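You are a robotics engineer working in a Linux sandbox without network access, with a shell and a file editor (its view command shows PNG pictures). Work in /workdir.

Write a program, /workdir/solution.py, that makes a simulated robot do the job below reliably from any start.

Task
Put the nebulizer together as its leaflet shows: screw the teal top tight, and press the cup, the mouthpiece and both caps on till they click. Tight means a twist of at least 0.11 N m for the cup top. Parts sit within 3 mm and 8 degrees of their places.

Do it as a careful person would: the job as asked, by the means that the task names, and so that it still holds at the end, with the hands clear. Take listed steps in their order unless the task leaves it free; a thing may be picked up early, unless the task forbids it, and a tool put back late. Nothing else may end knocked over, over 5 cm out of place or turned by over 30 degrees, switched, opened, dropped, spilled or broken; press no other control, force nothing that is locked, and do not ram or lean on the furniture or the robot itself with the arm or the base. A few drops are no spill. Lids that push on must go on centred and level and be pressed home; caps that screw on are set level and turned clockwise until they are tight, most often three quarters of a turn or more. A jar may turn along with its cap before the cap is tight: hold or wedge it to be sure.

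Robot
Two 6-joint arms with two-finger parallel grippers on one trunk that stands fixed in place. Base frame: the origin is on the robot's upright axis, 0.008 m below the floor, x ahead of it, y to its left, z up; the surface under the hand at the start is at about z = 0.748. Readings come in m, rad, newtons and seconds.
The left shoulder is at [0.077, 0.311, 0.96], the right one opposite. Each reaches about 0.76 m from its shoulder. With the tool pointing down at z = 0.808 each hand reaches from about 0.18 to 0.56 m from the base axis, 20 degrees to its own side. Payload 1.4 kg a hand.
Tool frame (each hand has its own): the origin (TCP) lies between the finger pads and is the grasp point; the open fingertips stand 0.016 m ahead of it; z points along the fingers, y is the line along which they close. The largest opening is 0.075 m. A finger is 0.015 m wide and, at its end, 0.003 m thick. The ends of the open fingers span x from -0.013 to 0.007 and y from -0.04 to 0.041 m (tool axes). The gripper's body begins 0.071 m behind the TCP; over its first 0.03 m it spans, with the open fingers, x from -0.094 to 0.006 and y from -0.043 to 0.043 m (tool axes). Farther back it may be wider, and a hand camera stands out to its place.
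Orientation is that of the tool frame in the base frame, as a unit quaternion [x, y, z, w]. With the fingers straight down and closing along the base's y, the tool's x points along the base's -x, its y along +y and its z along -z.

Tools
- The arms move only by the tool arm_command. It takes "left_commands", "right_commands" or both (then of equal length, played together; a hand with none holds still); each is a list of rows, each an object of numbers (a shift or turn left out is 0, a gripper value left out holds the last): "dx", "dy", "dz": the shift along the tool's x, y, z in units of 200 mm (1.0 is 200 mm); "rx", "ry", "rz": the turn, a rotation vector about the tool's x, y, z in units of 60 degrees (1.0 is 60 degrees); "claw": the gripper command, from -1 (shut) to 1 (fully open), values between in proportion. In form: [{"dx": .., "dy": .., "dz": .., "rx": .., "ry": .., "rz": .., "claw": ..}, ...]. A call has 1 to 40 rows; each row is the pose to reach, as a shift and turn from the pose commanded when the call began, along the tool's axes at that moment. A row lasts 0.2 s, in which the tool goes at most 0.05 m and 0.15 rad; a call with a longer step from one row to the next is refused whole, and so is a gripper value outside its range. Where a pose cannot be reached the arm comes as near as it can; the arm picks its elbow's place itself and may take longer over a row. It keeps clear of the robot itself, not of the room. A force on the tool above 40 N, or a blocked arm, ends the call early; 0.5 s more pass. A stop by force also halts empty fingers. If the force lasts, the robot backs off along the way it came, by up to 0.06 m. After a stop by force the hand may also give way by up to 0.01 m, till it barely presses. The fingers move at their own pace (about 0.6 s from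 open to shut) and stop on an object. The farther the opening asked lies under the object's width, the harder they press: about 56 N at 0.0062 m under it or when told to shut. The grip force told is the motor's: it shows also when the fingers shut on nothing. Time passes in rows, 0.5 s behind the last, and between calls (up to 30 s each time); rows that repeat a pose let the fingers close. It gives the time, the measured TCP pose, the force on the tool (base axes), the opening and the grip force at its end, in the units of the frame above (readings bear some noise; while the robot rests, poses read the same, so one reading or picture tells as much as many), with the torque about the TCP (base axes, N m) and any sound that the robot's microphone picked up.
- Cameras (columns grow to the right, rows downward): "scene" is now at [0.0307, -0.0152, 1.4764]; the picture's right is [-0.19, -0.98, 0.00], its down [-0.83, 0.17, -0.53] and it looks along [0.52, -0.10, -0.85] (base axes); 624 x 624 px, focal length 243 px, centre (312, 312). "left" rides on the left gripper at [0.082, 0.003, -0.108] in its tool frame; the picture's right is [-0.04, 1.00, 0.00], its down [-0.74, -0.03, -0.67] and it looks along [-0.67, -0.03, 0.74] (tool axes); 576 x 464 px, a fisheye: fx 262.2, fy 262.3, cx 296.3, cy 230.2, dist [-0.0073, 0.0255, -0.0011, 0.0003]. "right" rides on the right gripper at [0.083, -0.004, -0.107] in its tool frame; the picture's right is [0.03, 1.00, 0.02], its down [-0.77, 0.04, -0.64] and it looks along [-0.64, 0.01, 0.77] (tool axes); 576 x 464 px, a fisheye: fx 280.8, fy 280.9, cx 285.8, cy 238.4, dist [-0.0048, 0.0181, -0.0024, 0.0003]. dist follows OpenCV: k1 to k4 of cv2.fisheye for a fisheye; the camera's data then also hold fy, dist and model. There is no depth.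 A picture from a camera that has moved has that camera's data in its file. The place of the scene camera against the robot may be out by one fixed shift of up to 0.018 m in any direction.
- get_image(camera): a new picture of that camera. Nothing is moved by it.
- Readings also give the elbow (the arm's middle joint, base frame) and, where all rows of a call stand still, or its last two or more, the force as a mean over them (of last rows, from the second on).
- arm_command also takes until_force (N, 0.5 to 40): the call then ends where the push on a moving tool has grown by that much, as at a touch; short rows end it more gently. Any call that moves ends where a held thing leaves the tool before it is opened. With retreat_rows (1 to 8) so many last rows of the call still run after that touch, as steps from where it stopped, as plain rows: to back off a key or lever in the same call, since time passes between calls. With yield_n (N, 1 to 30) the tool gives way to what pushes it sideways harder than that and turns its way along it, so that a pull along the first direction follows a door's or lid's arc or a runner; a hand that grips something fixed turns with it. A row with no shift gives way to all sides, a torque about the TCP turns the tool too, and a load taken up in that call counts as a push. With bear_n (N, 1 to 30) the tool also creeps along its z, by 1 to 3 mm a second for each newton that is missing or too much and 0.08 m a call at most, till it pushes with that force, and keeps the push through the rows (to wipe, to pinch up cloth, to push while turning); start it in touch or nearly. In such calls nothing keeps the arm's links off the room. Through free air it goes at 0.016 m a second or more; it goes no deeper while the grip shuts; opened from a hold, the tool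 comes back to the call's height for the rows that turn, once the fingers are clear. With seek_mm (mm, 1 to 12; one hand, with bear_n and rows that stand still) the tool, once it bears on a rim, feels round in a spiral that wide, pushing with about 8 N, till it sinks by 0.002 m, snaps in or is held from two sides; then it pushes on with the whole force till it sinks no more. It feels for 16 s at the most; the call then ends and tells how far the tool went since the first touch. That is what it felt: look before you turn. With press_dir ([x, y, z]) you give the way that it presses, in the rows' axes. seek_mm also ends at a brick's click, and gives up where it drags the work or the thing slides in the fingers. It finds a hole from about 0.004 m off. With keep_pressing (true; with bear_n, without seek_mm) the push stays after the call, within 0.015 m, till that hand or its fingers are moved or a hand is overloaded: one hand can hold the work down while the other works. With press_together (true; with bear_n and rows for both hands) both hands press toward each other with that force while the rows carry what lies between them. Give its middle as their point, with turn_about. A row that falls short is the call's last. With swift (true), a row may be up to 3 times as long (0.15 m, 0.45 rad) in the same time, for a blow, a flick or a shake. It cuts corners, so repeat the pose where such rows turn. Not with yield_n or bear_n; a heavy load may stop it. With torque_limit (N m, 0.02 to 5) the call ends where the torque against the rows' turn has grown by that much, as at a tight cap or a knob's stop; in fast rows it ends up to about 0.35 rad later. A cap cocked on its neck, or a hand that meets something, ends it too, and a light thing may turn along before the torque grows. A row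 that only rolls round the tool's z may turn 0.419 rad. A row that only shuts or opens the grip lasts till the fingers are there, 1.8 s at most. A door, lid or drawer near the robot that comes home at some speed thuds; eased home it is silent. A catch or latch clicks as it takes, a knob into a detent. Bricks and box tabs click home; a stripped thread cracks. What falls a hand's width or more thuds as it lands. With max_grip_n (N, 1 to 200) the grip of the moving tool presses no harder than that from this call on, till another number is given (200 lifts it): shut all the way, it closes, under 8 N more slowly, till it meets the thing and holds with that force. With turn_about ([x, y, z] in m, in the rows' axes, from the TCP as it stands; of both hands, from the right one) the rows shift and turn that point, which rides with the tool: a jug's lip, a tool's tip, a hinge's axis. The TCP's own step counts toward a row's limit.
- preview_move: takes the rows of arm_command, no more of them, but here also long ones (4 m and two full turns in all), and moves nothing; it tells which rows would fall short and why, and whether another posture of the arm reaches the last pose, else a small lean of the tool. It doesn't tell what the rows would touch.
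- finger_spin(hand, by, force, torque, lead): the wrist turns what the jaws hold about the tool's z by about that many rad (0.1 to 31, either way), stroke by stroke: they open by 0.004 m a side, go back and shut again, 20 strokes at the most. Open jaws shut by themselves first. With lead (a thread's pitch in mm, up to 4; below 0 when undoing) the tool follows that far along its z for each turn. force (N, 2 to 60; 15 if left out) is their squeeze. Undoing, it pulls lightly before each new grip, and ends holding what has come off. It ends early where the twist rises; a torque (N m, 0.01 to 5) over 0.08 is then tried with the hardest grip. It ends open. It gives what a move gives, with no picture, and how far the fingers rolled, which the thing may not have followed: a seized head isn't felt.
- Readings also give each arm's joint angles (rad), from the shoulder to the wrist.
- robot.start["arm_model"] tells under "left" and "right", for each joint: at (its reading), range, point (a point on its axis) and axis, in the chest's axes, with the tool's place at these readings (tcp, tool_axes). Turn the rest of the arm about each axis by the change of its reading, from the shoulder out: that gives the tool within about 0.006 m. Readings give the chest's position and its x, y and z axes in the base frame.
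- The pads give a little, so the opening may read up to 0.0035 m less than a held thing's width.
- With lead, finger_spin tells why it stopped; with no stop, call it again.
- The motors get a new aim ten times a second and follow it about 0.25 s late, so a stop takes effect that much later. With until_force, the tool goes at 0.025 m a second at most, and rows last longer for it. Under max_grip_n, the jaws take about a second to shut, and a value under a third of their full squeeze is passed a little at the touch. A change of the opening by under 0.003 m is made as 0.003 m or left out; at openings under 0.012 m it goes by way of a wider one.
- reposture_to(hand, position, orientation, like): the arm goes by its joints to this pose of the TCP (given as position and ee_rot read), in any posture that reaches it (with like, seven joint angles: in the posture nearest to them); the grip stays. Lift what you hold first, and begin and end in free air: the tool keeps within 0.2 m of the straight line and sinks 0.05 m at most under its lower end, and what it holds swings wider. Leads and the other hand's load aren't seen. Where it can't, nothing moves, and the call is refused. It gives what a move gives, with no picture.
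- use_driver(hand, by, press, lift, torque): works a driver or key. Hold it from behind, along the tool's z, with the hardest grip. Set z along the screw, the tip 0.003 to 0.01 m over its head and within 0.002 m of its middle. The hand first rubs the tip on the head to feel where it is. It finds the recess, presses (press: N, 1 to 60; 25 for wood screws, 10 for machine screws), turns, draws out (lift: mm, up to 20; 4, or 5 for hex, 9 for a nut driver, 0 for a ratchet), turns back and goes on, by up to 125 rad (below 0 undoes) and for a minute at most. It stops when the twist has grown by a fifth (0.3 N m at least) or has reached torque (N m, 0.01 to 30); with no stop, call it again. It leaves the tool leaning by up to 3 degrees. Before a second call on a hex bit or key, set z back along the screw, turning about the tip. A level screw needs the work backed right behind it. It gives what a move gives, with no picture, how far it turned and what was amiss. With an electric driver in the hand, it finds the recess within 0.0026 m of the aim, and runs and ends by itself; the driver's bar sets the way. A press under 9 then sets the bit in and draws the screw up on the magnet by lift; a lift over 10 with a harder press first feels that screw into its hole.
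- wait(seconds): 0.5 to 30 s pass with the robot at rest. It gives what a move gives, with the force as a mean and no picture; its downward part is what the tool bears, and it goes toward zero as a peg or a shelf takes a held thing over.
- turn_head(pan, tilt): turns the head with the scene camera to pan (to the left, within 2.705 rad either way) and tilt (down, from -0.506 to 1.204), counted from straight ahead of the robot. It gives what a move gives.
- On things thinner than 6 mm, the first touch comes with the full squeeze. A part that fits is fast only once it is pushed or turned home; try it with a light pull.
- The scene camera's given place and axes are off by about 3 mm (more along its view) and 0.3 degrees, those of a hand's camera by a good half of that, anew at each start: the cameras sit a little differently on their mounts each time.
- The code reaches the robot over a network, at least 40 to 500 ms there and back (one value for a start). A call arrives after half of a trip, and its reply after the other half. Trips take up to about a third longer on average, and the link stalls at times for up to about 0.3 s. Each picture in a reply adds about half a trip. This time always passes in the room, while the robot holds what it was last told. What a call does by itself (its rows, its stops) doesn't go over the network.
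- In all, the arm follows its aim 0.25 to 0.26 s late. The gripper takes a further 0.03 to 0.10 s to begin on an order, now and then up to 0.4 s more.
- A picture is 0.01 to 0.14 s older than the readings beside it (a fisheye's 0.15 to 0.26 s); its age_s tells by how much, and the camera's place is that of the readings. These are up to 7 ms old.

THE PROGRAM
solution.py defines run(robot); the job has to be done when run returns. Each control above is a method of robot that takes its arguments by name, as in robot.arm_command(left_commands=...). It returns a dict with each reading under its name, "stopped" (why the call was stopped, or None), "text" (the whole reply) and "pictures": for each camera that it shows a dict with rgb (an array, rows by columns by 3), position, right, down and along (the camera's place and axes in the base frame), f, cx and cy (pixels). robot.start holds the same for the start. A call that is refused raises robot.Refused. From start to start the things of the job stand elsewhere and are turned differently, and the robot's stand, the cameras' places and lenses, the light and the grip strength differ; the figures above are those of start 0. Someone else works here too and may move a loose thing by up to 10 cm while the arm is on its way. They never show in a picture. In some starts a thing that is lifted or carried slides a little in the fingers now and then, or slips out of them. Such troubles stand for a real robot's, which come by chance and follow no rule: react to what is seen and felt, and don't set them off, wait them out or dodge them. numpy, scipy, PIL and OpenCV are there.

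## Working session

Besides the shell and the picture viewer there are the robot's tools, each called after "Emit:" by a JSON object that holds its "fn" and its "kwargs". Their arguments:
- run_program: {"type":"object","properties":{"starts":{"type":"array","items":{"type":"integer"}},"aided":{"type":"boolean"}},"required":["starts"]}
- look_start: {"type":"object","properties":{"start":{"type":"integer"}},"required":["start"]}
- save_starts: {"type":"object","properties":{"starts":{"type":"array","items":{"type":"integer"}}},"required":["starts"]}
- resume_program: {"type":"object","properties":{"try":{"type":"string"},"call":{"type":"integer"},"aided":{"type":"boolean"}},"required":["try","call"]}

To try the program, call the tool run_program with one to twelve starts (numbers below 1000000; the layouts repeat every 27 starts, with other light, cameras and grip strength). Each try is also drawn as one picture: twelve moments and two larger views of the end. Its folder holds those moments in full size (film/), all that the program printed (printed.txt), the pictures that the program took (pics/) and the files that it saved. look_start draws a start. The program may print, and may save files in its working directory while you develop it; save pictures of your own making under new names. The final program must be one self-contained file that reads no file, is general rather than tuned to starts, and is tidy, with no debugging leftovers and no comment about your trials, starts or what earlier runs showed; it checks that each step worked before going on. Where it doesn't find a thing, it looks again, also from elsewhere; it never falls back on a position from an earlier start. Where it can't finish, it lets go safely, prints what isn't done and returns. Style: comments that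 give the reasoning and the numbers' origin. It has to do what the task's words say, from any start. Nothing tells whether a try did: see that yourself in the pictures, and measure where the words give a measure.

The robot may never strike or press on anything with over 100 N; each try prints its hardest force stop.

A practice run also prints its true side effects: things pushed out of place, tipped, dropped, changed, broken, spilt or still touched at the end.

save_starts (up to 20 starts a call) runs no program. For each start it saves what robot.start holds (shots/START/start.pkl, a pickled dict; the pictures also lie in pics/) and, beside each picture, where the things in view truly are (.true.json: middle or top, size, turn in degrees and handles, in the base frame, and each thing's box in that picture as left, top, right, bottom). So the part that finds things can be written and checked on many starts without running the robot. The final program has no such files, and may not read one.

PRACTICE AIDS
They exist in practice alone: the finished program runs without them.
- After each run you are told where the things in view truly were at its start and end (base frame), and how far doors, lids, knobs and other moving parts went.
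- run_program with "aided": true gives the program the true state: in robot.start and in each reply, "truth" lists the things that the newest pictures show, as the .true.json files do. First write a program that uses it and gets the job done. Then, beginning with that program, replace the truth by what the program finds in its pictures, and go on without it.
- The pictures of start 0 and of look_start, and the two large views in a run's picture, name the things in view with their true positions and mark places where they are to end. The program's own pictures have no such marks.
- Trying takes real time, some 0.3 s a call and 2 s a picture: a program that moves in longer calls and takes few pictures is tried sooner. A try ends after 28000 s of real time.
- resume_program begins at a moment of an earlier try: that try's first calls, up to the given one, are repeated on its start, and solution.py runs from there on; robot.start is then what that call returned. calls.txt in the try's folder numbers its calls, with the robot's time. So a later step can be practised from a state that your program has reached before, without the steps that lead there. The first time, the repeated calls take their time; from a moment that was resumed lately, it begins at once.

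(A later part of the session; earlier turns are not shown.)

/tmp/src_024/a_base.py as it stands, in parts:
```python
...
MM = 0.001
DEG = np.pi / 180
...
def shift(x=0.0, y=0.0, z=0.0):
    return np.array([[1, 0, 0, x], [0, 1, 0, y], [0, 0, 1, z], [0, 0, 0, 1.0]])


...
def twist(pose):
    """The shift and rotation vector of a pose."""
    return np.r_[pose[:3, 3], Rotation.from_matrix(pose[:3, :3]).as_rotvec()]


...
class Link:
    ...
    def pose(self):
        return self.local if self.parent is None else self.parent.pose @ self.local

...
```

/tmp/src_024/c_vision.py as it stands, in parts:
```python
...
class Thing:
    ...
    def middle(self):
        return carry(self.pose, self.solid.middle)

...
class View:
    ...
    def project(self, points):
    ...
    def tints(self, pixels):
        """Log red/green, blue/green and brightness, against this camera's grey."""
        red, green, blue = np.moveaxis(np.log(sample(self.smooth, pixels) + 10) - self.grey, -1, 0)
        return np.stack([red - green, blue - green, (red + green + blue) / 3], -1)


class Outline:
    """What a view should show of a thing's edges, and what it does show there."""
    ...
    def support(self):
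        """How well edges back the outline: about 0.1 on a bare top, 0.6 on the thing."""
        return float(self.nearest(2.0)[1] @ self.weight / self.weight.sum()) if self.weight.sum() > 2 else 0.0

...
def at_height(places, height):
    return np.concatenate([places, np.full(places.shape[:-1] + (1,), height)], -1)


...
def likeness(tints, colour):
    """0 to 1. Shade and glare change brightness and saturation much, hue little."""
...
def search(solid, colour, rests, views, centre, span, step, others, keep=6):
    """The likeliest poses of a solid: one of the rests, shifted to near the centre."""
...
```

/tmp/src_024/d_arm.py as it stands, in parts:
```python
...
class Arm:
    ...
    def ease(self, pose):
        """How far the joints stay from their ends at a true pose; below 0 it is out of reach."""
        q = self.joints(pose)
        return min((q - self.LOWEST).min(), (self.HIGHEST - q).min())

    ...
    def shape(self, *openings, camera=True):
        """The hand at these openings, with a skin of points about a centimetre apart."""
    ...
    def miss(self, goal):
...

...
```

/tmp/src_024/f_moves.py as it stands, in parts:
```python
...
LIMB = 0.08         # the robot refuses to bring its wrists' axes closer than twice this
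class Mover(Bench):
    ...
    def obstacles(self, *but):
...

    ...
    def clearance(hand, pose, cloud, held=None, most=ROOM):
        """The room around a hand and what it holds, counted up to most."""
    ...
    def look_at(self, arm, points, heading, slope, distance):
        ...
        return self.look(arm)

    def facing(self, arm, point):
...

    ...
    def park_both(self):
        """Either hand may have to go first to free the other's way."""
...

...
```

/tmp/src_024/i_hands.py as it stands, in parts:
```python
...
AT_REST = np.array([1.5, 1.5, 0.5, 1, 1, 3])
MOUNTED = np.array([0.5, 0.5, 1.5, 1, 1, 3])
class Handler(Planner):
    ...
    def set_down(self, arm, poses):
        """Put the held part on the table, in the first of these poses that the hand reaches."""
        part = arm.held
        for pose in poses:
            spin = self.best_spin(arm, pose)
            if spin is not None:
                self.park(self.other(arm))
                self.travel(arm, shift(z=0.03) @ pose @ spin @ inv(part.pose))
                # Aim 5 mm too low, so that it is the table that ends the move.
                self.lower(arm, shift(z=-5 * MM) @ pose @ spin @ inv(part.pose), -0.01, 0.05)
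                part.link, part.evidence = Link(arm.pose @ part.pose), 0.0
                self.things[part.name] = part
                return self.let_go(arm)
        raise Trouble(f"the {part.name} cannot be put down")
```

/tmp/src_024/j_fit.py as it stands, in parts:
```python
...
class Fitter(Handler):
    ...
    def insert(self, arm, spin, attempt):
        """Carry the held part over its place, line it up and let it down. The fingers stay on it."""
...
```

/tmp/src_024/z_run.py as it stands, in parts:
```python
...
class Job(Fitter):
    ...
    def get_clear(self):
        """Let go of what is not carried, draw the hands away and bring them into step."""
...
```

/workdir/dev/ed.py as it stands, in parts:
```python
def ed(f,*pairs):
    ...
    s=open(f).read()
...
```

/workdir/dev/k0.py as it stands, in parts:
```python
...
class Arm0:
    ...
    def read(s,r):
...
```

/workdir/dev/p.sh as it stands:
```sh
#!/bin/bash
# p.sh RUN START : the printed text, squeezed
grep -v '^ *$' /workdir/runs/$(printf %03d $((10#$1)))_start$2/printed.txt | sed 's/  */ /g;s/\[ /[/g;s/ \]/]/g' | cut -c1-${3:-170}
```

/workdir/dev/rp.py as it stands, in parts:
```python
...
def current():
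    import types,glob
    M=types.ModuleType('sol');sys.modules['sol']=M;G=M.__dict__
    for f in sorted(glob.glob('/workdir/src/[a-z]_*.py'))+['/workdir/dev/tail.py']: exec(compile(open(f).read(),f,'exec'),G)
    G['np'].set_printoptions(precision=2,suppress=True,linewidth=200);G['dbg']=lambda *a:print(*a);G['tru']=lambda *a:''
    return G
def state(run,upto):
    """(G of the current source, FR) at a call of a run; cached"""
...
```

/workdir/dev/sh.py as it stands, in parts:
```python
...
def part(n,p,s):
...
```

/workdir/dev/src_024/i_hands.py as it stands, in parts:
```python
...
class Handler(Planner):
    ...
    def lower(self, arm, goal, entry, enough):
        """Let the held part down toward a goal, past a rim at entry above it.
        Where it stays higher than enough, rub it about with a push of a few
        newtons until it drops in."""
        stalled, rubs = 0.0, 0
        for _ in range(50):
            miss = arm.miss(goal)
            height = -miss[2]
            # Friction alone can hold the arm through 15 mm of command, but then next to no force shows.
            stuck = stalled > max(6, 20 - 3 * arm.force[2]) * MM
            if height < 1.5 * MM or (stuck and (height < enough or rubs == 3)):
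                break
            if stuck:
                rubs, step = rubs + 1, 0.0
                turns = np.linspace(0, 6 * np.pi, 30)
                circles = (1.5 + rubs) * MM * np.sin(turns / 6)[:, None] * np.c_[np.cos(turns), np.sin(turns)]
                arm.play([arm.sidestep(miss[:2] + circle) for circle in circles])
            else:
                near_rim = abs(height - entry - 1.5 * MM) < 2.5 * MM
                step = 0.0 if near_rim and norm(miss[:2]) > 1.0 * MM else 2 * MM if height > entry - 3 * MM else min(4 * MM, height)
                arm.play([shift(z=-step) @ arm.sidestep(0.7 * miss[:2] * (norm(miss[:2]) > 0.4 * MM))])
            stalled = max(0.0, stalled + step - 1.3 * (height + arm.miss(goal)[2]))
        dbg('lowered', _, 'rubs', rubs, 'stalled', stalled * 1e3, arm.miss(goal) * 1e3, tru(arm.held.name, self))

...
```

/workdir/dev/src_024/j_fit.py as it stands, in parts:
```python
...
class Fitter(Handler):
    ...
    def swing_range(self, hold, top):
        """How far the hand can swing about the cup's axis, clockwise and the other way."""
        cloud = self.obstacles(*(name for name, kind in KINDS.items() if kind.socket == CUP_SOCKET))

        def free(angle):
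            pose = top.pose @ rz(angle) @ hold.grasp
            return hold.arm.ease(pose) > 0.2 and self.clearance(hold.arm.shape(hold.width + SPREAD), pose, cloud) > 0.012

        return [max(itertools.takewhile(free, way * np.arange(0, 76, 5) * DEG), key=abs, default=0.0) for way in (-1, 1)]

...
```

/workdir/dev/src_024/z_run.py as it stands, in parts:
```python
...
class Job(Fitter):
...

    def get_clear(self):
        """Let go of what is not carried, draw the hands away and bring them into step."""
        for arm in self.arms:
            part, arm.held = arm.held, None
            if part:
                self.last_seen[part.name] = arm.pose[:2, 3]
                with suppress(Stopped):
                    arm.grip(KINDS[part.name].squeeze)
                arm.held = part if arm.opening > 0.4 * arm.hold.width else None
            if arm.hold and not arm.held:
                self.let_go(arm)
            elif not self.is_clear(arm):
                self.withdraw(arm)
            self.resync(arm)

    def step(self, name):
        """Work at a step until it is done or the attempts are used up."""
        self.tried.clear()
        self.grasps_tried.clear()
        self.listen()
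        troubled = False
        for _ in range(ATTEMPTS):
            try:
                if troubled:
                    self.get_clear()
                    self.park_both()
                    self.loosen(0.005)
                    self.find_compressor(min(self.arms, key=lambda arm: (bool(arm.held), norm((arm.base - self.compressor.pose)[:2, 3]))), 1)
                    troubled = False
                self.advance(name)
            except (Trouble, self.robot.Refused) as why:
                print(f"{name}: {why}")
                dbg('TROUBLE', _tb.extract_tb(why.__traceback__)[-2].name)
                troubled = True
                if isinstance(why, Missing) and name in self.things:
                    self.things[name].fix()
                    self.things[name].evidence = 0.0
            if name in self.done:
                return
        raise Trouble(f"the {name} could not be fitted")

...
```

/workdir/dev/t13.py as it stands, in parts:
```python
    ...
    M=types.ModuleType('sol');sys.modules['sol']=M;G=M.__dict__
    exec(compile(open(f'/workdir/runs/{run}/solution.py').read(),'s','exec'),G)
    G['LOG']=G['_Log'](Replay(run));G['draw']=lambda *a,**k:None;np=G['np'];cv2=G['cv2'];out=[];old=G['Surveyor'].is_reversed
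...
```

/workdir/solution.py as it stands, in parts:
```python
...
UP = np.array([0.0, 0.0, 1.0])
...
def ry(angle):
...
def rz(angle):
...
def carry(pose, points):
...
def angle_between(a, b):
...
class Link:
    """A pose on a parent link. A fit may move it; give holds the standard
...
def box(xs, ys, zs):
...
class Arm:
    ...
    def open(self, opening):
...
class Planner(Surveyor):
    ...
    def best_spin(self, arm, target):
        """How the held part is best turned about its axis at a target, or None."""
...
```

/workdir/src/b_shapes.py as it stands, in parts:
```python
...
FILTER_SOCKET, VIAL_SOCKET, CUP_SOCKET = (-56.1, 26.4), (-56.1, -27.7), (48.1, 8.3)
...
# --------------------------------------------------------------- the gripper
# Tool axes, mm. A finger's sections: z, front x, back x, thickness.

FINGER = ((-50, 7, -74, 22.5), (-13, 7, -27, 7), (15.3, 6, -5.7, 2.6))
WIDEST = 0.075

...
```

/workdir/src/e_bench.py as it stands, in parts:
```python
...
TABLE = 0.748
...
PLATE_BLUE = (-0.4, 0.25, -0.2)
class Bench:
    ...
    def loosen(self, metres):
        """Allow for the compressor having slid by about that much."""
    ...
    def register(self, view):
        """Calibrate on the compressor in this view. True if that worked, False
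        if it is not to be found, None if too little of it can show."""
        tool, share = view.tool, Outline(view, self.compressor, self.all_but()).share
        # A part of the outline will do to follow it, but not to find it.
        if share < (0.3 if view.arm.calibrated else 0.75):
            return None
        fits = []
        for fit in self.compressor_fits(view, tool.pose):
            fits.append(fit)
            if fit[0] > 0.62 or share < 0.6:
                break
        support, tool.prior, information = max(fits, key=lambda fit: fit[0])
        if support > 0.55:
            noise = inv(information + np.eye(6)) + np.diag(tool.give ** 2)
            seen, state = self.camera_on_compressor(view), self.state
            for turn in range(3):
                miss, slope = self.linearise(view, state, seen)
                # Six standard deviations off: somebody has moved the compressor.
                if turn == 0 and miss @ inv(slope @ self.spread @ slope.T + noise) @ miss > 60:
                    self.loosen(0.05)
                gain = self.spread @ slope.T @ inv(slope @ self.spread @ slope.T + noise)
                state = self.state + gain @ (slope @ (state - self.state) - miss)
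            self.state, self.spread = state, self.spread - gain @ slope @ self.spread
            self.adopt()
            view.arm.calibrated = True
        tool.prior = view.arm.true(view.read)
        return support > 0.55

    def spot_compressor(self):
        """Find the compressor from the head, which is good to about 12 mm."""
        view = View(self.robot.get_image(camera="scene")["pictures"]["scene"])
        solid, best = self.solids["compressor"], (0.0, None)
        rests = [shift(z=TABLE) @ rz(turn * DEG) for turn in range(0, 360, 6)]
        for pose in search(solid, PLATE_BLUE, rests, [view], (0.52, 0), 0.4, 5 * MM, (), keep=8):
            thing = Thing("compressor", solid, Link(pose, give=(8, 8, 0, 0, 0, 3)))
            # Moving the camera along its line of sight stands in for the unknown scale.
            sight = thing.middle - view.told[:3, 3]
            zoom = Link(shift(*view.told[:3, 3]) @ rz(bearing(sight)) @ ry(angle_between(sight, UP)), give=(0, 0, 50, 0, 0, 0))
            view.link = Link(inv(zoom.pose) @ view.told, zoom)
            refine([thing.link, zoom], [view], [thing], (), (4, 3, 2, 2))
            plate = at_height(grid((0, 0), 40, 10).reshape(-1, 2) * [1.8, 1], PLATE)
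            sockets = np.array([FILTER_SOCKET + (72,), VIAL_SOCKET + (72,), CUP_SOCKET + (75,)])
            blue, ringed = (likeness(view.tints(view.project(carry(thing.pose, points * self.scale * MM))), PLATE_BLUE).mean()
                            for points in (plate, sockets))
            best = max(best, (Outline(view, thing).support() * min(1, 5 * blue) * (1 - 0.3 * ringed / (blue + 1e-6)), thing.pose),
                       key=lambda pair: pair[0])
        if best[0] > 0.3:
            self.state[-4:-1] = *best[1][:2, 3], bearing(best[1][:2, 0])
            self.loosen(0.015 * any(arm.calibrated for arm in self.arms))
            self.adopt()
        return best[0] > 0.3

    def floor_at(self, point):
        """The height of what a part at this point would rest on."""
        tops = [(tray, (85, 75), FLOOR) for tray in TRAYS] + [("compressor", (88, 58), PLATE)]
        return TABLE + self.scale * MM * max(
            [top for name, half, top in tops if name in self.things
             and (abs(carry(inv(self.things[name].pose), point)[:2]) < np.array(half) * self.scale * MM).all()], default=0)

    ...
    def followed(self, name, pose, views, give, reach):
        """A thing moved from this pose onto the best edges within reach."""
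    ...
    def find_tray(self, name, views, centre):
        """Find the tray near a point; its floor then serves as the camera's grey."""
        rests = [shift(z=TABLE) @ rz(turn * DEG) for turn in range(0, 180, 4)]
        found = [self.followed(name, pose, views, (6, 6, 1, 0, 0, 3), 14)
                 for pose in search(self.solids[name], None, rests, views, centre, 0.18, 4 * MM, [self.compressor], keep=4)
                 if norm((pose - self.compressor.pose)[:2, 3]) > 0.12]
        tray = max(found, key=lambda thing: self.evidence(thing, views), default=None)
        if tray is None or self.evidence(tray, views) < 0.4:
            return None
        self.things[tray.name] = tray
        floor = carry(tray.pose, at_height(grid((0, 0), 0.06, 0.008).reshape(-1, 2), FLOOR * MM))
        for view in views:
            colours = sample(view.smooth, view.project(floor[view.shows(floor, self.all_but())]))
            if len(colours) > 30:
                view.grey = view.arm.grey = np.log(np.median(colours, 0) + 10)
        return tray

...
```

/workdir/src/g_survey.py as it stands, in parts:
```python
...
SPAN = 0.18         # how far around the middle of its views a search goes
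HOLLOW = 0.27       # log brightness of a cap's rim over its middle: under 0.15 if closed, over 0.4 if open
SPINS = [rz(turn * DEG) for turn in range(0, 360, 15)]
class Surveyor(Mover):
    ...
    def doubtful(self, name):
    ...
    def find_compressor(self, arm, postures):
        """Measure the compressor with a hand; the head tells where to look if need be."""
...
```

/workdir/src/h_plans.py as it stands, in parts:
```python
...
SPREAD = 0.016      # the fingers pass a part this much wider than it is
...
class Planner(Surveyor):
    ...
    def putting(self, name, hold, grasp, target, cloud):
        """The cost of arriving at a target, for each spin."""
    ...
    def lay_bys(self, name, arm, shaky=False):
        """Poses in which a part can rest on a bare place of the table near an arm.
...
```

```bash
cd /workdir; cat > /tmp/q.py <<'E'
import sys;sys.path.insert(0,'/workdir/dev')
from rp import *
G,FR=state('026_start161',220);globals().update({k:v for k,v in G.items() if not k.startswith('__')})
B=FR['step']['self'];print(list(FR));L=FR.get('get_clear',{})
arm=L['arm'];arm.held=L['part'];part=arm.held;print(arm.side,arm.hold.pitch/DEG,arm.hold.ahead,twist(part.pose@arm.hold.grasp)/np.repeat([MM,DEG],3))
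for rise in (0,3,6,12):
    print(rise,[round(float(B.putting(part.name,arm.hold,inv(part.pose),shift(z=rise*MM)@p,B.obstacles()).min()),1) for p in B.lay_bys(part.name,arm,True)])
E
timeout 550 python /tmp/q.py; dev/p.sh 26 161 150 | awk '/^\[200\]/{f=1} f' | head -12
```

```text
ended at 221 End()
['run', 'assemble', 'step', 'get_clear', 'grip', 'play', 'truth']
left -84.0 0.012 [-0.03  0.   -3.1   0.   -0.07  0.  ]
0 [inf, inf, inf, inf, inf, inf, inf, inf, inf, inf]
3 [inf, 2.8, 1.7, 1.5, 1.4, 1.6, 1.9, inf, inf, inf]
6 [inf, 2.1, 1.0, 0.8, 0.7, 0.9, 1.2, inf, inf, inf]
12 [inf, 1.8, 0.9, 0.7, 0.6, 0.8, 1.1, inf, inf, inf]
[200] find mist baffle 0.55 [523.06 35.7 775.08] 1.0
[200] find saline vial 0.42 [483.75 60.69 758.95] 0.0
[200] == saline vial ('right', -63, 32, 16.5)
[200] detour 14.38
[203] ms [0.48 0.23 0.7] [1.4 -1. -0.9] [-0.4 0.5 0.1 0. -0. 1.] E -132.9 -11.5 -13.9 t87 y-14 T -132.6 -9.8 -14.2 t90 y76
[211] exposure 1.0 1.0
[212] ms [0.38 0.14 0.69] [-0.4 0.2 0.4] [-0.3 -0.9 0. -0. 0.1 1.3] E -132.0 -11.6 -13.9 t87 y-13 T -132.6 -9.8 -14.2 t90 y76
[214] grip 13.5 14.33 14.2
saline vial: the saline vial cannot be put down
[220] TROUBLE fetch
saline vial: the saline vial cannot be put down
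[224] TROUBLE bring
```

```bash
cd /workdir; cat > /tmp/e.py <<'E'
import sys;sys.path.insert(0,'/workdir/dev')
from ed import *
ed('i_hands.py','''        for pose in poses:
            spin = self.best_spin(arm, pose)
''','''        # A part that sits deep in the fingers lets their tips reach the table first. That does no harm.
        for slack, pose in itertools.product((4 * MM, 15 * MM), poses):
            spin = self.best_spin(arm, shift(z=slack) @ pose)
''')
E
python /tmp/e.py
cat > dev/final.sh <<'E'
#!/bin/bash
cd /workdir; cat src/[a-z]_*.py | grep -vE '^\s*(dbg|draw)\(|#DEV' > solution.py
python - <<'P'
import ast,re,builtins,collections
s=open('solution.py').read();t=ast.parse(s);words=collections.Counter(re.findall(r'\w+',re.sub(r'""".*?"""|#[^\n]*','',s,flags=re.S)))
defs=set()
for n in ast.walk(t):
    if isinstance(n,(ast.FunctionDef,ast.ClassDef)): defs.add(n.name)
    elif isinstance(n,ast.Name) and isinstance(n.ctx,ast.Store): defs.add(n.id)
    elif isinstance(n,ast.arg): defs.add(n.arg)
    elif isinstance(n,ast.alias): defs.add(n.asname or n.name)
    elif isinstance(n,ast.ExceptHandler) and n.name: defs.add(n.name)
print('undefined',{n.id for n in ast.walk(t) if isinstance(n,ast.Name)}-defs-set(dir(builtins)))
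print('once',[d for d in defs if words[d]<2])
print('attr never read',{n.attr for n in ast.walk(t) if isinstance(n,ast.Attribute) and isinstance(n.ctx,ast.Store)}-{n.attr for n in ast.walk(t) if isinstance(n,ast.Attribute) and isinstance(n.ctx,ast.Load)})
for f in ast.walk(t):
    if isinstance(f,ast.FunctionDef):
        N=[n for n in ast.walk(f) if isinstance(n,ast.Name)];u=({n.id for n in N if isinstance(n.ctx,ast.Store)}|{a.arg for a in f.args.args})-{n.id for n in N if isinstance(n.ctx,ast.Load)}-{'_','self'}
        if u: print('unused in',f.name,u)
print(s.count('\n'),'lines; over 120:',sum(len(l)>120 for l in s.split('\n')))
P
E
chmod +x dev/final.sh; dev/final.sh; grep -nE '^.{121,}' src/*.py | grep -vE 'dbg\(|draw\(' | sed 's/^src\///'
```

```text
undefined set()
once []
attr never read set()
2148 lines; over 120: 23
b_shapes.py:146:        heel = np.array([(x, sign * y, z) for x, thick, z in ((-27, 7, -13), (-94, 16, -36), (-94, 25, -62), (7, 25, -62), (7, 22, -50))
b_shapes.py:161:    return [camera, np.vstack([camera.mean(0) + box(*[(-6 * MM, 6 * MM)] * 3), box((-10,), (-6, 6), (-128, -110)) * MM])]
c_vision.py:213:    for start in [np.zeros(6)] + [2 * sign * np.eye(6)[k] for k in range(3, 6) for sign in (1, -1) if link.give[k] > 3.5 * DEG]:
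d_arm.py:162:        self.note(self.robot.reposture_to(hand=self.side, position=read[:3, 3].tolist(), orientation=quaternion.tolist(),
e_bench.py:80:        fingers = [Thing(sign, Solid(finger_loft(sign), creases_above=1), Link(shift(y=sign * arm.opening / 2), view.tool))
e_bench.py:165:            zoom = Link(shift(*view.told[:3, 3]) @ rz(bearing(sight)) @ ry(angle_between(sight, UP)), give=(0, 0, 50, 0, 0, 0))
e_bench.py:170:            blue, ringed = (likeness(view.tints(view.project(carry(thing.pose, points * self.scale * MM))), PLATE_BLUE).mean()
e_bench.py:172:            best = max(best, (Outline(view, thing).support() * min(1, 5 * blue) * (1 - 0.3 * ringed / (blue + 1e-6)), thing.pose),
e_bench.py:185:             and (abs(carry(inv(self.things[name].pose), point)[:2]) < np.array(half) * self.scale * MM).all()], default=0)
e_bench.py:227:                 for pose in search(self.solids[name], None, rests, views, centre, 0.18, 4 * MM, [self.compressor], keep=4)
f_moves.py:29:        return min(cdist(limb, other_limb).min() - LIMB, cdist(limb, other_hand).min(), cdist(hand, other_limb).min()) - LIMB
f_moves.py:39:            return min(self.elbow_room(arm.sweep([pose], opening), neighbour), self.clearance(hand, pose, cloud, arm.held))
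f_moves.py:164:            views.append(self.look_at(arm, points, self.facing(arm, points.mean(0)) + swing * DEG, slope * DEG, distance))
g_survey.py:41:        stands = max((Thing(name, self.solids[name], Link(tray.pose @ rz(turn))) for name in STANDS for turn in (0, np.pi)
g_survey.py:90:            found = [self.assessed(part.name, part.pose, views, centre, True) for part in found if part.evidence > GONE / 2]
g_survey.py:132:        patches = sorted(itertools.product((0.36, 0.55), (-0.42, -0.21, 0, 0.21, 0.42)), key=lambda patch: norm(patch - last))
g_survey.py:134:            if not self.doubtful(name) or (k == 1 and name in self.things and norm(self.things[name].middle[:2] - first) < 0.03):
h_plans.py:101:            taking = np.array([self.awkwardness(hold, pose @ spin @ grasp, 0.06, hold.spread, 6 * MM, near[0]) for spin in SPINS])
i_hands.py:22:            pivot = Link(shift(*carry(local, part.solid.middle)), part.link.parent, MOUNTED * spun if at_home else AT_REST)
i_hands.py:142:                step = 0.0 if near_rim and norm(miss[:2]) > 1.0 * MM else 2 * MM if height > entry - 3 * MM else min(4 * MM, height)
j_fit.py:86:            return hold.arm.ease(pose) > 0.2 and self.clearance(hold.arm.shape(hold.width + SPREAD), pose, cloud) > 0.012
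j_fit.py:88:        return [max(itertools.takewhile(free, way * np.arange(0, 76, 5) * DEG), key=abs, default=0.0) for way in (-1, 1)]
z_run.py:141:                    self.find_compressor(min(self.arms, key=lambda arm: (bool(arm.held), norm((arm.base - self.compressor.pose)[:2, 3]))), 1)
```

```bash
cd /workdir; cat > /tmp/e.py <<'E'
import sys;sys.path.insert(0,'/workdir/dev')
from ed import *
ed('b_shapes.py','''        heel = np.array([(x, sign * y, z) for x, thick, z in ((-27, 7, -13), (-94, 16, -36), (-94, 25, -62), (7, 25, -62), (7, 22, -50))
                         for y in (0, thick)]) * MM''','''        heel = np.array([(x, sign * y, z) for x, thick, z in HEEL for y in (0, thick)]) * MM''',
'''# Tool axes, mm. A finger's sections: z, front x, back x, thickness.

FINGER = ((-50, 7, -74, 22.5), (-13, 7, -27, 7), (15.3, 6, -5.7, 2.6))
''','''# In the tool's axes and in mm, from the robot's description and its own pictures.

FINGER = ((-50, 7, -74, 22.5), (-13, 7, -27, 7), (15.3, 6, -5.7, 2.6))     # z, front x, back x, thickness
HEEL = ((-27, 7, -13), (-94, 16, -36), (-94, 25, -62), (7, 25, -62), (7, 22, -50))      # x, thickness, z
''',
'''    return [camera, np.vstack([camera.mean(0) + box(*[(-6 * MM, 6 * MM)] * 3), box((-10,), (-6, 6), (-128, -110)) * MM])]''',
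'''    root = box((-10,), (-6, 6), (-128, -110)) * MM
    return [camera, np.vstack([camera.mean(0) + box(*[(-6 * MM, 6 * MM)] * 3), root])]''')
ed('c_vision.py','''    fits = []
    for start in [np.zeros(6)] + [2 * sign * np.eye(6)[k] for k in range(3, 6) for sign in (1, -1) if link.give[k] > 3.5 * DEG]:''',
'''    turns = [2 * sign * np.eye(6)[k] for k in range(3, 6) for sign in (1, -1) if link.give[k] > 3.5 * DEG]
    fits = []
    for start in [np.zeros(6)] + turns:''')
ed('d_arm.py','''position=read[:3, 3].tolist(), orientation=quaternion.tolist(),
                                          like=list(self.angles)))''','''position=read[:3, 3].tolist(),
                                          orientation=quaternion.tolist(), like=list(self.angles)))''')
ed('e_bench.py','''creases_above=1), Link(shift(y=sign * arm.opening / 2), view.tool))
                   for sign in (1, -1)]''','''creases_above=1),
                         Link(shift(y=sign * arm.opening / 2), view.tool)) for sign in (1, -1)]''',
'''ry(angle_between(sight, UP)), give=(0, 0, 50, 0, 0, 0))''','''ry(angle_between(sight, UP)),
                        give=(0, 0, 50, 0, 0, 0))''',
'''            plate = at_height(''','''            # The body is the same either way round; the white sockets on the blue plate tell which.
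            plate = at_height(''',
'''            blue, ringed = (likeness(view.tints(view.project(carry(thing.pose, points * self.scale * MM))), PLATE_BLUE).mean()
                            for points in (plate, sockets))
            best = max(best, (Outline(view, thing).support() * min(1, 5 * blue) * (1 - 0.3 * ringed / (blue + 1e-6)), thing.pose),
                       key=lambda pair: pair[0])''','''            pixels = (view.project(carry(thing.pose, points * self.scale * MM)) for points in (plate, sockets))
            blue, ringed = (likeness(view.tints(each), PLATE_BLUE).mean() for each in pixels)
            score = Outline(view, thing).support() * min(1, 5 * blue) * (1 - 0.3 * ringed / (blue + 1e-6))
            best = max(best, (score, thing.pose), key=lambda pair: pair[0])''',
'''        return TABLE + self.scale * MM * max(
            [top for name, half, top in tops if name in self.things
             and (abs(carry(inv(self.things[name].pose), point)[:2]) < np.array(half) * self.scale * MM).all()], default=0)''',
'''        under = [top for name, half, top in tops if name in self.things
                 and (abs(carry(inv(self.things[name].pose), point)[:2]) < np.array(half) * self.scale * MM).all()]
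        return TABLE + self.scale * MM * max(under, default=0)''',
'''        found = [self.followed(name, pose, views, (6, 6, 1, 0, 0, 3), 14)
                 for pose in search(self.solids[name], None, rests, views, centre, 0.18, 4 * MM, [self.compressor], keep=4)
                 if norm(''','''        poses = search(self.solids[name], None, rests, views, centre, 0.18, 4 * MM, [self.compressor], keep=4)
        found = [self.followed(name, pose, views, (6, 6, 1, 0, 0, 3), 14)
                 for pose in poses if norm(''')
ed('f_moves.py','''        return min(cdist(limb, other_limb).min() - LIMB, cdist(limb, other_hand).min(), cdist(hand, other_limb).min()) - LIMB''',
'''        return min(cdist(limb, other_limb).min() - LIMB,
                   cdist(limb, other_hand).min(), cdist(hand, other_limb).min()) - LIMB''',
'''neighbour), self.clearance(hand, pose, cloud, arm.held))''','''neighbour),
                       self.clearance(hand, pose, cloud, arm.held))''',
'''            views.append(self.look_at(arm, points, self.facing(arm, points.mean(0)) + swing * DEG, slope * DEG, distance))''',
'''            heading = self.facing(arm, points.mean(0)) + swing * DEG
            views.append(self.look_at(arm, points, heading, slope * DEG, distance))''')
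ed('g_survey.py','''Link(tray.pose @ rz(turn))) for name in STANDS for turn in (0, np.pi)
                      if name''','''Link(tray.pose @ rz(turn)))
                      for name in STANDS for turn in (0, np.pi) if name''',
'''centre, True) for part in found if''','''centre, True)
                     for part in found if''',
'''sorted(itertools.product((0.36, 0.55), (-0.42, -0.21, 0, 0.21, 0.42)), key''','''sorted(PATCHES, key''',
'''HOLLOW = 0.27''','''PATCHES = list(itertools.product((0.36, 0.55), (-0.42, -0.21, 0, 0.21, 0.42)))     # they cover the hands' reach
HOLLOW = 0.27''',
'''            if not self.doubtful(name) or (k == 1 and name in self.things and norm(self.things[name].middle[:2] - first) < 0.03):''',
'''            # A faint find will do if a look of its own has it where it was expected.
            expected = k == 1 and name in self.things and norm(self.things[name].middle[:2] - first) < 0.03
            if expected or not self.doubtful(name):''')
ed('h_plans.py','''6 * MM, near[0]) for spin in SPINS])''','''6 * MM, near[0])
                               for spin in SPINS])''')
ed('i_hands.py','''            pivot = Link(shift(*carry(local, part.solid.middle)), part.link.parent, MOUNTED * spun if at_home else AT_REST)''',
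'''            give = MOUNTED * spun if at_home else AT_REST
            pivot = Link(shift(*carry(local, part.solid.middle)), part.link.parent, give)''',
'''                near_rim = abs(height - entry - 1.5 * MM) < 2.5 * MM
                step = 0.0 if near_rim and norm(miss[:2]) > 1.0 * MM else 2 * MM if height > entry - 3 * MM else min(4 * MM, height)
''','''                step = 2 * MM if height > entry - 3 * MM else min(4 * MM, height)
                # Just over the rim it waits until it is lined up.
                if abs(height - entry - 1.5 * MM) < 2.5 * MM and norm(miss[:2]) > 1.0 * MM:
                    step = 0.0
''')
ed('j_fit.py','''            return hold.arm.ease(pose) > 0.2 and self.clearance(hold.arm.shape(hold.width + SPREAD), pose, cloud) > 0.012''',
'''            return hold.arm.ease(pose) > 0.2 and self.clearance(hand, pose, cloud) > 0.012''',
'''kind.socket == CUP_SOCKET))
''','''kind.socket == CUP_SOCKET))
        hand = hold.arm.shape(hold.width + SPREAD)
''','''default=0.0) for way in (-1, 1)]''','''default=0.0)
                for way in (-1, 1)]''')
ed('z_run.py','''                    self.get_clear()
                    self.park_both()
                    self.loosen(0.005)
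                    self.find_compressor(min(self.arms, key=lambda arm: (bool(arm.held), norm((arm.base - self.compressor.pose)[:2, 3]))), 1)
''','''                    self.regroup()
''','''    def step(self, name):''','''    def regroup(self):
        """After trouble, measure the compressor anew with the nearest free hand."""
        self.get_clear()
        self.park_both()
        self.loosen(0.005)
        nearest = min(self.arms, key=lambda arm: (bool(arm.held), norm((arm.base - self.compressor.pose)[:2, 3])))
        self.find_compressor(nearest, 1)

    def step(self, name):''')
E
python /tmp/e.py; dev/final.sh; grep -nE '^.{121,}' solution.py; grep -nE 'truth|LOG|open\(|pickle|dbg|trial|\bstart [0-9]' solution.py | head
```

```text
undefined set()
once []
attr never read set()
2170 lines; over 120: 0
928:    def open(self, opening):
1815:        arm.open(arm.opening + RELEASE + 4 * MM)
1946:        arm.open(hold.width + SPREAD)
```

Emit:
{"fn": "run_program", "kwargs": {"starts": [216,217,218,219,220,221,222,223,224,225]}}

```text
start 216: the program ran to its end; ended at 875 s after 582 calls; force stops 0; side effects: none; picture: runs/027_start216/film.png
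truly, at the start (base frame, m): nebulizer compressor middle [0.518, -0.033, 0.786], turned -111.0 degrees; air filter middle [0.499, 0.211, 0.764], turned 72.0 degrees; saline vial middle [0.566, 0.278, 0.775], turned 14.0 degrees; mist baffle middle [0.572, 0.175, 0.773], turned 88.0 degrees; filter cap middle [0.487, 0.273, 0.766], turned 80.0 degrees; medicine cup middle [0.42, -0.24, 0.771], turned -27.0 degrees; cup top middle [0.429, -0.293, 0.771], turned -159.0 degrees; mouthpiece middle [0.502, -0.264, 0.775], turned -178.0 degrees; valve cap middle [0.488, -0.187, 0.759], turned 169.0 degrees; nebulizer cup tray middle [0.465, -0.247, 0.757], turned -88.0 degrees; nebulizer filter tray middle [0.532, 0.221, 0.756], turned -96.0 degrees
truly, at the end (base frame, m): nebulizer compressor middle [0.518, -0.033, 0.786], turned -111.0 degrees; saline vial middle [0.513, 0.026, 0.829], turned -4.0 degrees; mist baffle middle [0.508, -0.078, 0.851], turned 82.0 degrees; filter cap middle [0.56, 0.008, 0.82], turned 40.0 degrees; medicine cup middle [0.509, -0.078, 0.835], turned -62.0 degrees; cup top middle [0.509, -0.078, 0.872], turned -49.0 degrees; mouthpiece middle [0.49, -0.072, 0.901], turned -109.0 degrees; valve cap middle [0.509, -0.078, 0.925], turned 102.0 degrees; nebulizer cup tray middle [0.46, -0.247, 0.757], turned -88.0 degrees; nebulizer filter tray middle [0.529, 0.221, 0.756], turned -95.0 degrees
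The nebulizer is assembled.

start 217: the program ran to its end; ended at 1029 s after 655 calls; force stops 0; side effects: none; picture: runs/027_start217/film.png
truly, at the start (base frame, m): nebulizer compressor middle [0.548, -0.08, 0.784], turned -112.0 degrees; air filter middle [0.527, 0.138, 0.761], turned -22.0 degrees; saline vial middle [0.592, 0.157, 0.773], turned -138.0 degrees; mist baffle middle [0.587, 0.093, 0.771], turned 171.0 degrees; filter cap middle [0.524, 0.206, 0.764], turned 100.0 degrees; medicine cup middle [0.434, -0.25, 0.768], turned 108.0 degrees; cup top middle [0.423, -0.409, 0.765], turned 31.0 degrees; mouthpiece middle [0.492, -0.294, 0.773], turned 152.0 degrees; valve cap middle [0.516, -0.213, 0.757], turned 74.0 degrees; nebulizer cup tray middle [0.47, -0.26, 0.755], turned -118.0 degrees
truly, at the end (base frame, m): nebulizer compressor middle [0.548, -0.08, 0.784], turned -112.0 degrees; saline vial middle [0.543, -0.021, 0.827], turned -160.0 degrees; mist baffle middle [0.538, -0.126, 0.85], turned 149.0 degrees; filter cap middle [0.591, -0.04, 0.819], turned 74.0 degrees; medicine cup middle [0.538, -0.126, 0.834], turned 179.0 degrees; cup top middle [0.538, -0.126, 0.871], turned -2.0 degrees; mouthpiece middle [0.52, -0.119, 0.9], turned -110.0 degrees; valve cap middle [0.538, -0.126, 0.924], turned 38.0 degrees; nebulizer cup tray middle [0.467, -0.26, 0.755], turned -119.0 degrees; nebulizer filter tray middle [0.561, 0.161, 0.754], turned -107.0 degrees
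valve cap: the valve cap is no longer where it was
The nebulizer is assembled.

start 218: the program ran to its end; ended at 1109 s after 644 calls; force stops 0; side effects: none; picture: runs/027_start218/film.png
truly, at the start (base frame, m): nebulizer compressor middle [0.535, 0.073, 0.778], turned -86.0 degrees; air filter middle [0.432, 0.266, 0.754], turned -81.0 degrees; saline vial middle [0.468, 0.358, 0.766], turned 97.0 degrees; mist baffle middle [0.477, 0.291, 0.764], turned -109.0 degrees; filter cap middle [0.432, 0.339, 0.757], turned 144.0 degrees; medicine cup middle [0.526, -0.089, 0.77], turned 178.0 degrees; cup top middle [0.522, -0.158, 0.762], turned -110.0 degrees; mouthpiece middle [0.597, -0.153, 0.766], turned 179.0 degrees; valve cap middle [0.611, -0.09, 0.749], turned -168.0 degrees; nebulizer filter tray middle [0.462, 0.313, 0.746], turned -81.0 degrees
truly, at the end (base frame, m): nebulizer compressor middle [0.535, 0.073, 0.778], turned -86.0 degrees; saline vial middle [0.503, 0.127, 0.823], turned 71.0 degrees; mist baffle middle [0.546, 0.026, 0.847], turned -121.0 degrees; filter cap middle [0.557, 0.131, 0.814], turned 121.0 degrees; medicine cup middle [0.547, 0.025, 0.83], turned -177.0 degrees; cup top middle [0.547, 0.025, 0.87], turned 151.0 degrees; mouthpiece middle [0.525, 0.023, 0.901], turned -85.0 degrees; valve cap middle [0.546, 0.025, 0.926], turned -134.0 degrees; nebulizer filter tray middle [0.462, 0.313, 0.746], turned -81.0 degrees
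The nebulizer is assembled.

start 219: the program ran to its end; ended at 975 s after 619 calls; force stops 0; side effects: none; picture: runs/027_start219/film.png
truly, at the start (base frame, m): nebulizer compressor middle [0.596, -0.12, 0.776], turned -113.0 degrees; air filter middle [0.548, 0.088, 0.752], turned -92.0 degrees; saline vial middle [0.625, 0.172, 0.764], turned -174.0 degrees; mist baffle middle [0.637, 0.134, 0.762], turned 45.0 degrees; filter cap middle [0.55, 0.163, 0.755], turned 62.0 degrees; medicine cup middle [0.488, -0.294, 0.768], turned -145.0 degrees; cup top middle [0.478, -0.379, 0.76], turned -42.0 degrees; mouthpiece middle [0.56, -0.361, 0.764], turned 178.0 degrees; valve cap middle [0.559, -0.273, 0.747], turned 112.0 degrees; nebulizer cup tray middle [0.521, -0.339, 0.745], turned -92.0 degrees
truly, at the end (base frame, m): nebulizer compressor middle [0.596, -0.12, 0.776], turned -113.0 degrees; saline vial middle [0.592, -0.055, 0.823], turned 163.0 degrees; mist baffle middle [0.584, -0.169, 0.848], turned 22.0 degrees; filter cap middle [0.643, -0.077, 0.814], turned 40.0 degrees; medicine cup middle [0.584, -0.169, 0.831], turned -142.0 degrees; cup top middle [0.584, -0.169, 0.871], turned -27.0 degrees; mouthpiece middle [0.564, -0.16, 0.903], turned -114.0 degrees; valve cap middle [0.584, -0.169, 0.929], turned 121.0 degrees; nebulizer cup tray middle [0.516, -0.338, 0.745], turned -92.0 degrees
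The nebulizer is assembled.

start 220: the program ran to its end; ended at 1065 s after 615 calls; force stops 0; side effects: none; picture: runs/027_start220/film.png
truly, at the start (base frame, m): nebulizer compressor middle [0.557, 0.043, 0.785], turned -88.0 degrees; air filter middle [0.456, 0.204, 0.763], turned 94.0 degrees; saline vial middle [0.52, 0.24, 0.774], turned 52.0 degrees; mist baffle middle [0.533, 0.177, 0.772], turned -77.0 degrees; filter cap middle [0.494, 0.282, 0.766], turned 145.0 degrees; medicine cup middle [0.531, -0.24, 0.77], turned 103.0 degrees; cup top middle [0.543, -0.343, 0.767], turned 108.0 degrees; mouthpiece middle [0.572, -0.198, 0.774], turned -158.0 degrees; valve cap middle [0.538, -0.144, 0.758], turned 95.0 degrees; nebulizer cup tray middle [0.531, -0.194, 0.757], turned -68.0 degrees; nebulizer filter tray middle [0.505, 0.241, 0.755], turned -85.0 degrees
truly, at the end (base frame, m): nebulizer compressor middle [0.557, 0.043, 0.785], turned -88.0 degrees; saline vial middle [0.529, 0.096, 0.829], turned 41.0 degrees; mist baffle middle [0.567, -0.002, 0.853], turned -105.0 degrees; filter cap middle [0.58, 0.098, 0.821], turned 114.0 degrees; medicine cup middle [0.567, -0.003, 0.836], turned -83.0 degrees; cup top middle [0.567, -0.003, 0.874], turned -160.0 degrees; mouthpiece middle [0.547, -0.003, 0.904], turned -90.0 degrees; valve cap middle [0.567, -0.002, 0.928], turned 108.0 degrees; nebulizer filter tray middle [0.505, 0.241, 0.755], turned -85.0 degrees; nebulizer cup tray middle [0.53, -0.193, 0.757], turned -69.0 degrees
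The nebulizer is assembled.

start 221: the program ran to its end; ended at 1320 s after 681 calls; force stops 0; side effects: none; picture: runs/027_start221/film.png
truly, at the start (base frame, m): nebulizer compressor middle [0.551, -0.011, 0.771], turned -89.0 degrees; air filter middle [0.44, 0.179, 0.748], turned -72.0 degrees; saline vial middle [0.445, 0.247, 0.76], turned 65.0 degrees; mist baffle middle [0.483, 0.19, 0.758], turned 110.0 degrees; filter cap middle [0.416, 0.277, 0.751], turned 5.0 degrees; medicine cup middle [0.52, -0.179, 0.764], turned -137.0 degrees; cup top middle [0.565, -0.333, 0.752], turned -76.0 degrees; mouthpiece middle [0.586, -0.208, 0.749], turned -177.0 degrees; valve cap middle [0.592, -0.139, 0.744], turned 167.0 degrees; nebulizer filter tray middle [0.461, 0.228, 0.741], turned -72.0 degrees
truly, at the end (base frame, m): nebulizer compressor middle [0.551, -0.011, 0.771], turned -89.0 degrees; saline vial middle [0.523, 0.042, 0.815], turned 49.0 degrees; mist baffle middle [0.56, -0.057, 0.838], turned 95.0 degrees; filter cap middle [0.575, 0.043, 0.806], turned -25.0 degrees; medicine cup middle [0.56, -0.057, 0.822], turned -119.0 degrees; cup top middle [0.56, -0.057, 0.859], turned 65.0 degrees; mouthpiece middle [0.54, -0.058, 0.889], turned -89.0 degrees; valve cap middle [0.56, -0.057, 0.913], turned 153.0 degrees; nebulizer filter tray middle [0.461, 0.228, 0.741], turned -72.0 degrees; nebulizer cup tray middle [0.556, -0.213, 0.742], turned -77.0 degrees
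The nebulizer is assembled.

start 222: the program ran to its end; ended at 876 s after 587 calls; force stops 0; side effects: none; picture: runs/027_start222/film.png
truly, at the start (base frame, m): nebulizer compressor middle [0.528, 0.075, 0.776], turned -87.0 degrees; air filter middle [0.388, 0.26, 0.754], turned -30.0 degrees; saline vial middle [0.462, 0.388, 0.765], turned -152.0 degrees; mist baffle middle [0.473, 0.27, 0.763], turned -76.0 degrees; filter cap middle [0.386, 0.367, 0.757], turned -14.0 degrees; medicine cup middle [0.506, -0.092, 0.769], turned -95.0 degrees; cup top middle [0.565, -0.271, 0.758], turned -179.0 degrees; mouthpiece middle [0.57, -0.157, 0.765], turned 175.0 degrees; valve cap middle [0.567, -0.092, 0.749], turned -163.0 degrees; nebulizer filter tray middle [0.431, 0.316, 0.746], turned -81.0 degrees
truly, at the end (base frame, m): nebulizer compressor middle [0.528, 0.075, 0.776], turned -87.0 degrees; saline vial middle [0.499, 0.127, 0.82], turned 169.0 degrees; mist baffle middle [0.538, 0.029, 0.843], turned -117.0 degrees; filter cap middle [0.551, 0.129, 0.811], turned -36.0 degrees; medicine cup middle [0.538, 0.029, 0.827], turned -89.0 degrees; cup top middle [0.538, 0.029, 0.864], turned -145.0 degrees; mouthpiece middle [0.518, 0.027, 0.894], turned -86.0 degrees; valve cap middle [0.538, 0.029, 0.918], turned -160.0 degrees; nebulizer filter tray middle [0.431, 0.316, 0.746], turned -81.0 degrees; grey wash basket middle [0.627, 0.619, 0.796], turned -75.0 degrees; nebulizer cup tray middle [0.531, -0.135, 0.748], turned -95.0 degrees
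The nebulizer is assembled.

start 223: the program ran to its end; ended at 1008 s after 680 calls; force stops 0; side effects: none; picture: runs/027_start223/film.png
truly, at the start (base frame, m): nebulizer compressor middle [0.503, -0.004, 0.789], turned -82.0 degrees; air filter middle [0.428, 0.236, 0.766], turned -142.0 degrees; saline vial middle [0.514, 0.27, 0.778], turned 85.0 degrees; mist baffle middle [0.491, 0.202, 0.776], turned -53.0 degrees; filter cap middle [0.477, 0.282, 0.769], turned 114.0 degrees; medicine cup middle [0.456, -0.196, 0.781], turned 88.0 degrees; cup top middle [0.48, -0.256, 0.774], turned 83.0 degrees; mouthpiece middle [0.55, -0.239, 0.767], turned -92.0 degrees; valve cap middle [0.563, -0.158, 0.761], turned 131.0 degrees; nebulizer filter tray middle [0.473, 0.234, 0.759], turned -97.0 degrees; nebulizer cup tray middle [0.517, -0.229, 0.76], turned -84.0 degrees
truly, at the end (base frame, m): nebulizer compressor middle [0.503, -0.004, 0.789], turned -82.0 degrees; saline vial middle [0.469, 0.046, 0.834], turned 46.0 degrees; mist baffle middle [0.517, -0.049, 0.857], turned -75.0 degrees; filter cap middle [0.521, 0.054, 0.825], turned 88.0 degrees; medicine cup middle [0.517, -0.05, 0.841], turned 98.0 degrees; cup top middle [0.517, -0.05, 0.879], turned 170.0 degrees; mouthpiece middle [0.497, -0.052, 0.909], turned -84.0 degrees; valve cap middle [0.517, -0.05, 0.934], turned 137.0 degrees; nebulizer filter tray middle [0.473, 0.234, 0.759], turned -97.0 degrees; nebulizer cup tray middle [0.517, -0.229, 0.76], turned -84.0 degrees
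air filter: the air filter is no longer where it was
The nebulizer is assembled.

start 224: the program ran to its end; ended at 909 s after 634 calls; force stops 0; side effects: none; picture: runs/027_start224/film.png
truly, at the start (base frame, m): nebulizer compressor middle [0.56, -0.17, 0.785], turned -94.0 degrees; air filter middle [0.507, 0.022, 0.761], turned -99.0 degrees; saline vial middle [0.616, 0.105, 0.773], turned -36.0 degrees; mist baffle middle [0.573, 0.053, 0.771], turned 67.0 degrees; filter cap middle [0.507, 0.107, 0.764], turned 11.0 degrees; medicine cup middle [0.45, -0.334, 0.777], turned 38.0 degrees; cup top middle [0.419, -0.398, 0.769], turned -134.0 degrees; mouthpiece middle [0.503, -0.414, 0.773], turned 164.0 degrees; valve cap middle [0.501, -0.325, 0.756], turned 156.0 degrees; nebulizer cup tray middle [0.471, -0.385, 0.755], turned -106.0 degrees
truly, at the end (base frame, m): nebulizer compressor middle [0.56, -0.171, 0.785], turned -94.0 degrees; saline vial middle [0.536, -0.112, 0.831], turned -55.0 degrees; mist baffle middle [0.564, -0.22, 0.855], turned 45.0 degrees; filter cap middle [0.59, -0.116, 0.822], turned 5.0 degrees; medicine cup middle [0.565, -0.219, 0.838], turned 56.0 degrees; cup top middle [0.565, -0.219, 0.877], turned -179.0 degrees; mouthpiece middle [0.544, -0.218, 0.909], turned -94.0 degrees; valve cap middle [0.565, -0.219, 0.934], turned 93.0 degrees; nebulizer cup tray middle [0.465, -0.384, 0.755], turned -106.0 degrees
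The nebulizer is assembled.

start 225: the program ran to its end; ended at 981 s after 591 calls; force stops 0; side effects: none; picture: runs/027_start225/film.png
truly, at the start (base frame, m): nebulizer compressor middle [0.537, 0.055, 0.774], turned -76.0 degrees; air filter middle [0.415, 0.243, 0.751], turned 68.0 degrees; saline vial middle [0.496, 0.254, 0.763], turned 157.0 degrees; mist baffle middle [0.484, 0.197, 0.761], turned 166.0 degrees; filter cap middle [0.415, 0.292, 0.754], turned 81.0 degrees; medicine cup middle [0.49, -0.21, 0.758], turned -80.0 degrees; cup top middle [0.54, -0.332, 0.755], turned 69.0 degrees; mouthpiece middle [0.567, -0.196, 0.762], turned -174.0 degrees; valve cap middle [0.543, -0.127, 0.746], turned -87.0 degrees; nebulizer filter tray middle [0.475, 0.252, 0.743], turned -83.0 degrees; nebulizer cup tray middle [0.527, -0.18, 0.744], turned -84.0 degrees
truly, at the end (base frame, m): nebulizer compressor middle [0.537, 0.055, 0.774], turned -76.0 degrees; saline vial middle [0.497, 0.101, 0.819], turned 127.0 degrees; mist baffle middle [0.556, 0.01, 0.843], turned 150.0 degrees; filter cap middle [0.549, 0.115, 0.81], turned 68.0 degrees; medicine cup middle [0.556, 0.01, 0.826], turned -166.0 degrees; cup top middle [0.556, 0.01, 0.865], turned 154.0 degrees; mouthpiece middle [0.536, 0.007, 0.896], turned -79.0 degrees; valve cap middle [0.557, 0.011, 0.921], turned -75.0 degrees; nebulizer filter tray middle [0.472, 0.253, 0.743], turned -82.0 degrees; nebulizer cup tray middle [0.523, -0.181, 0.744], turned -85.0 degrees
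The nebulizer is assembled.
```

```bash
cd /workdir; cp solution.py dev/solution_027.py; ls runs/027_start216 runs/027_start216/film; ls runs/027_start216/pics | wc -l; ls runs/027_start216/pics | tail -6; grep -vE '^[0-9]+ [0-9.]+ s [a-z_]+$' runs/027_start216/calls.txt | head; cat runs/027_start216/printed.txt
```

```text
runs/027_start216:
calls.txt
film
film.png
pics
printed.txt
solution.py

runs/027_start216/film:
00_0s.png
01_24s.png
02_75s.png
03_138s.png
04_174s.png
05_223s.png
06_284s.png
07_363s.png
08_451s.png
09_596s.png
10_741s.png
11_875s.png
272
618_left.json
618_left.png
622_right.json
622_right.png
625_right.json
625_right.png
The nebulizer is assembled.
```

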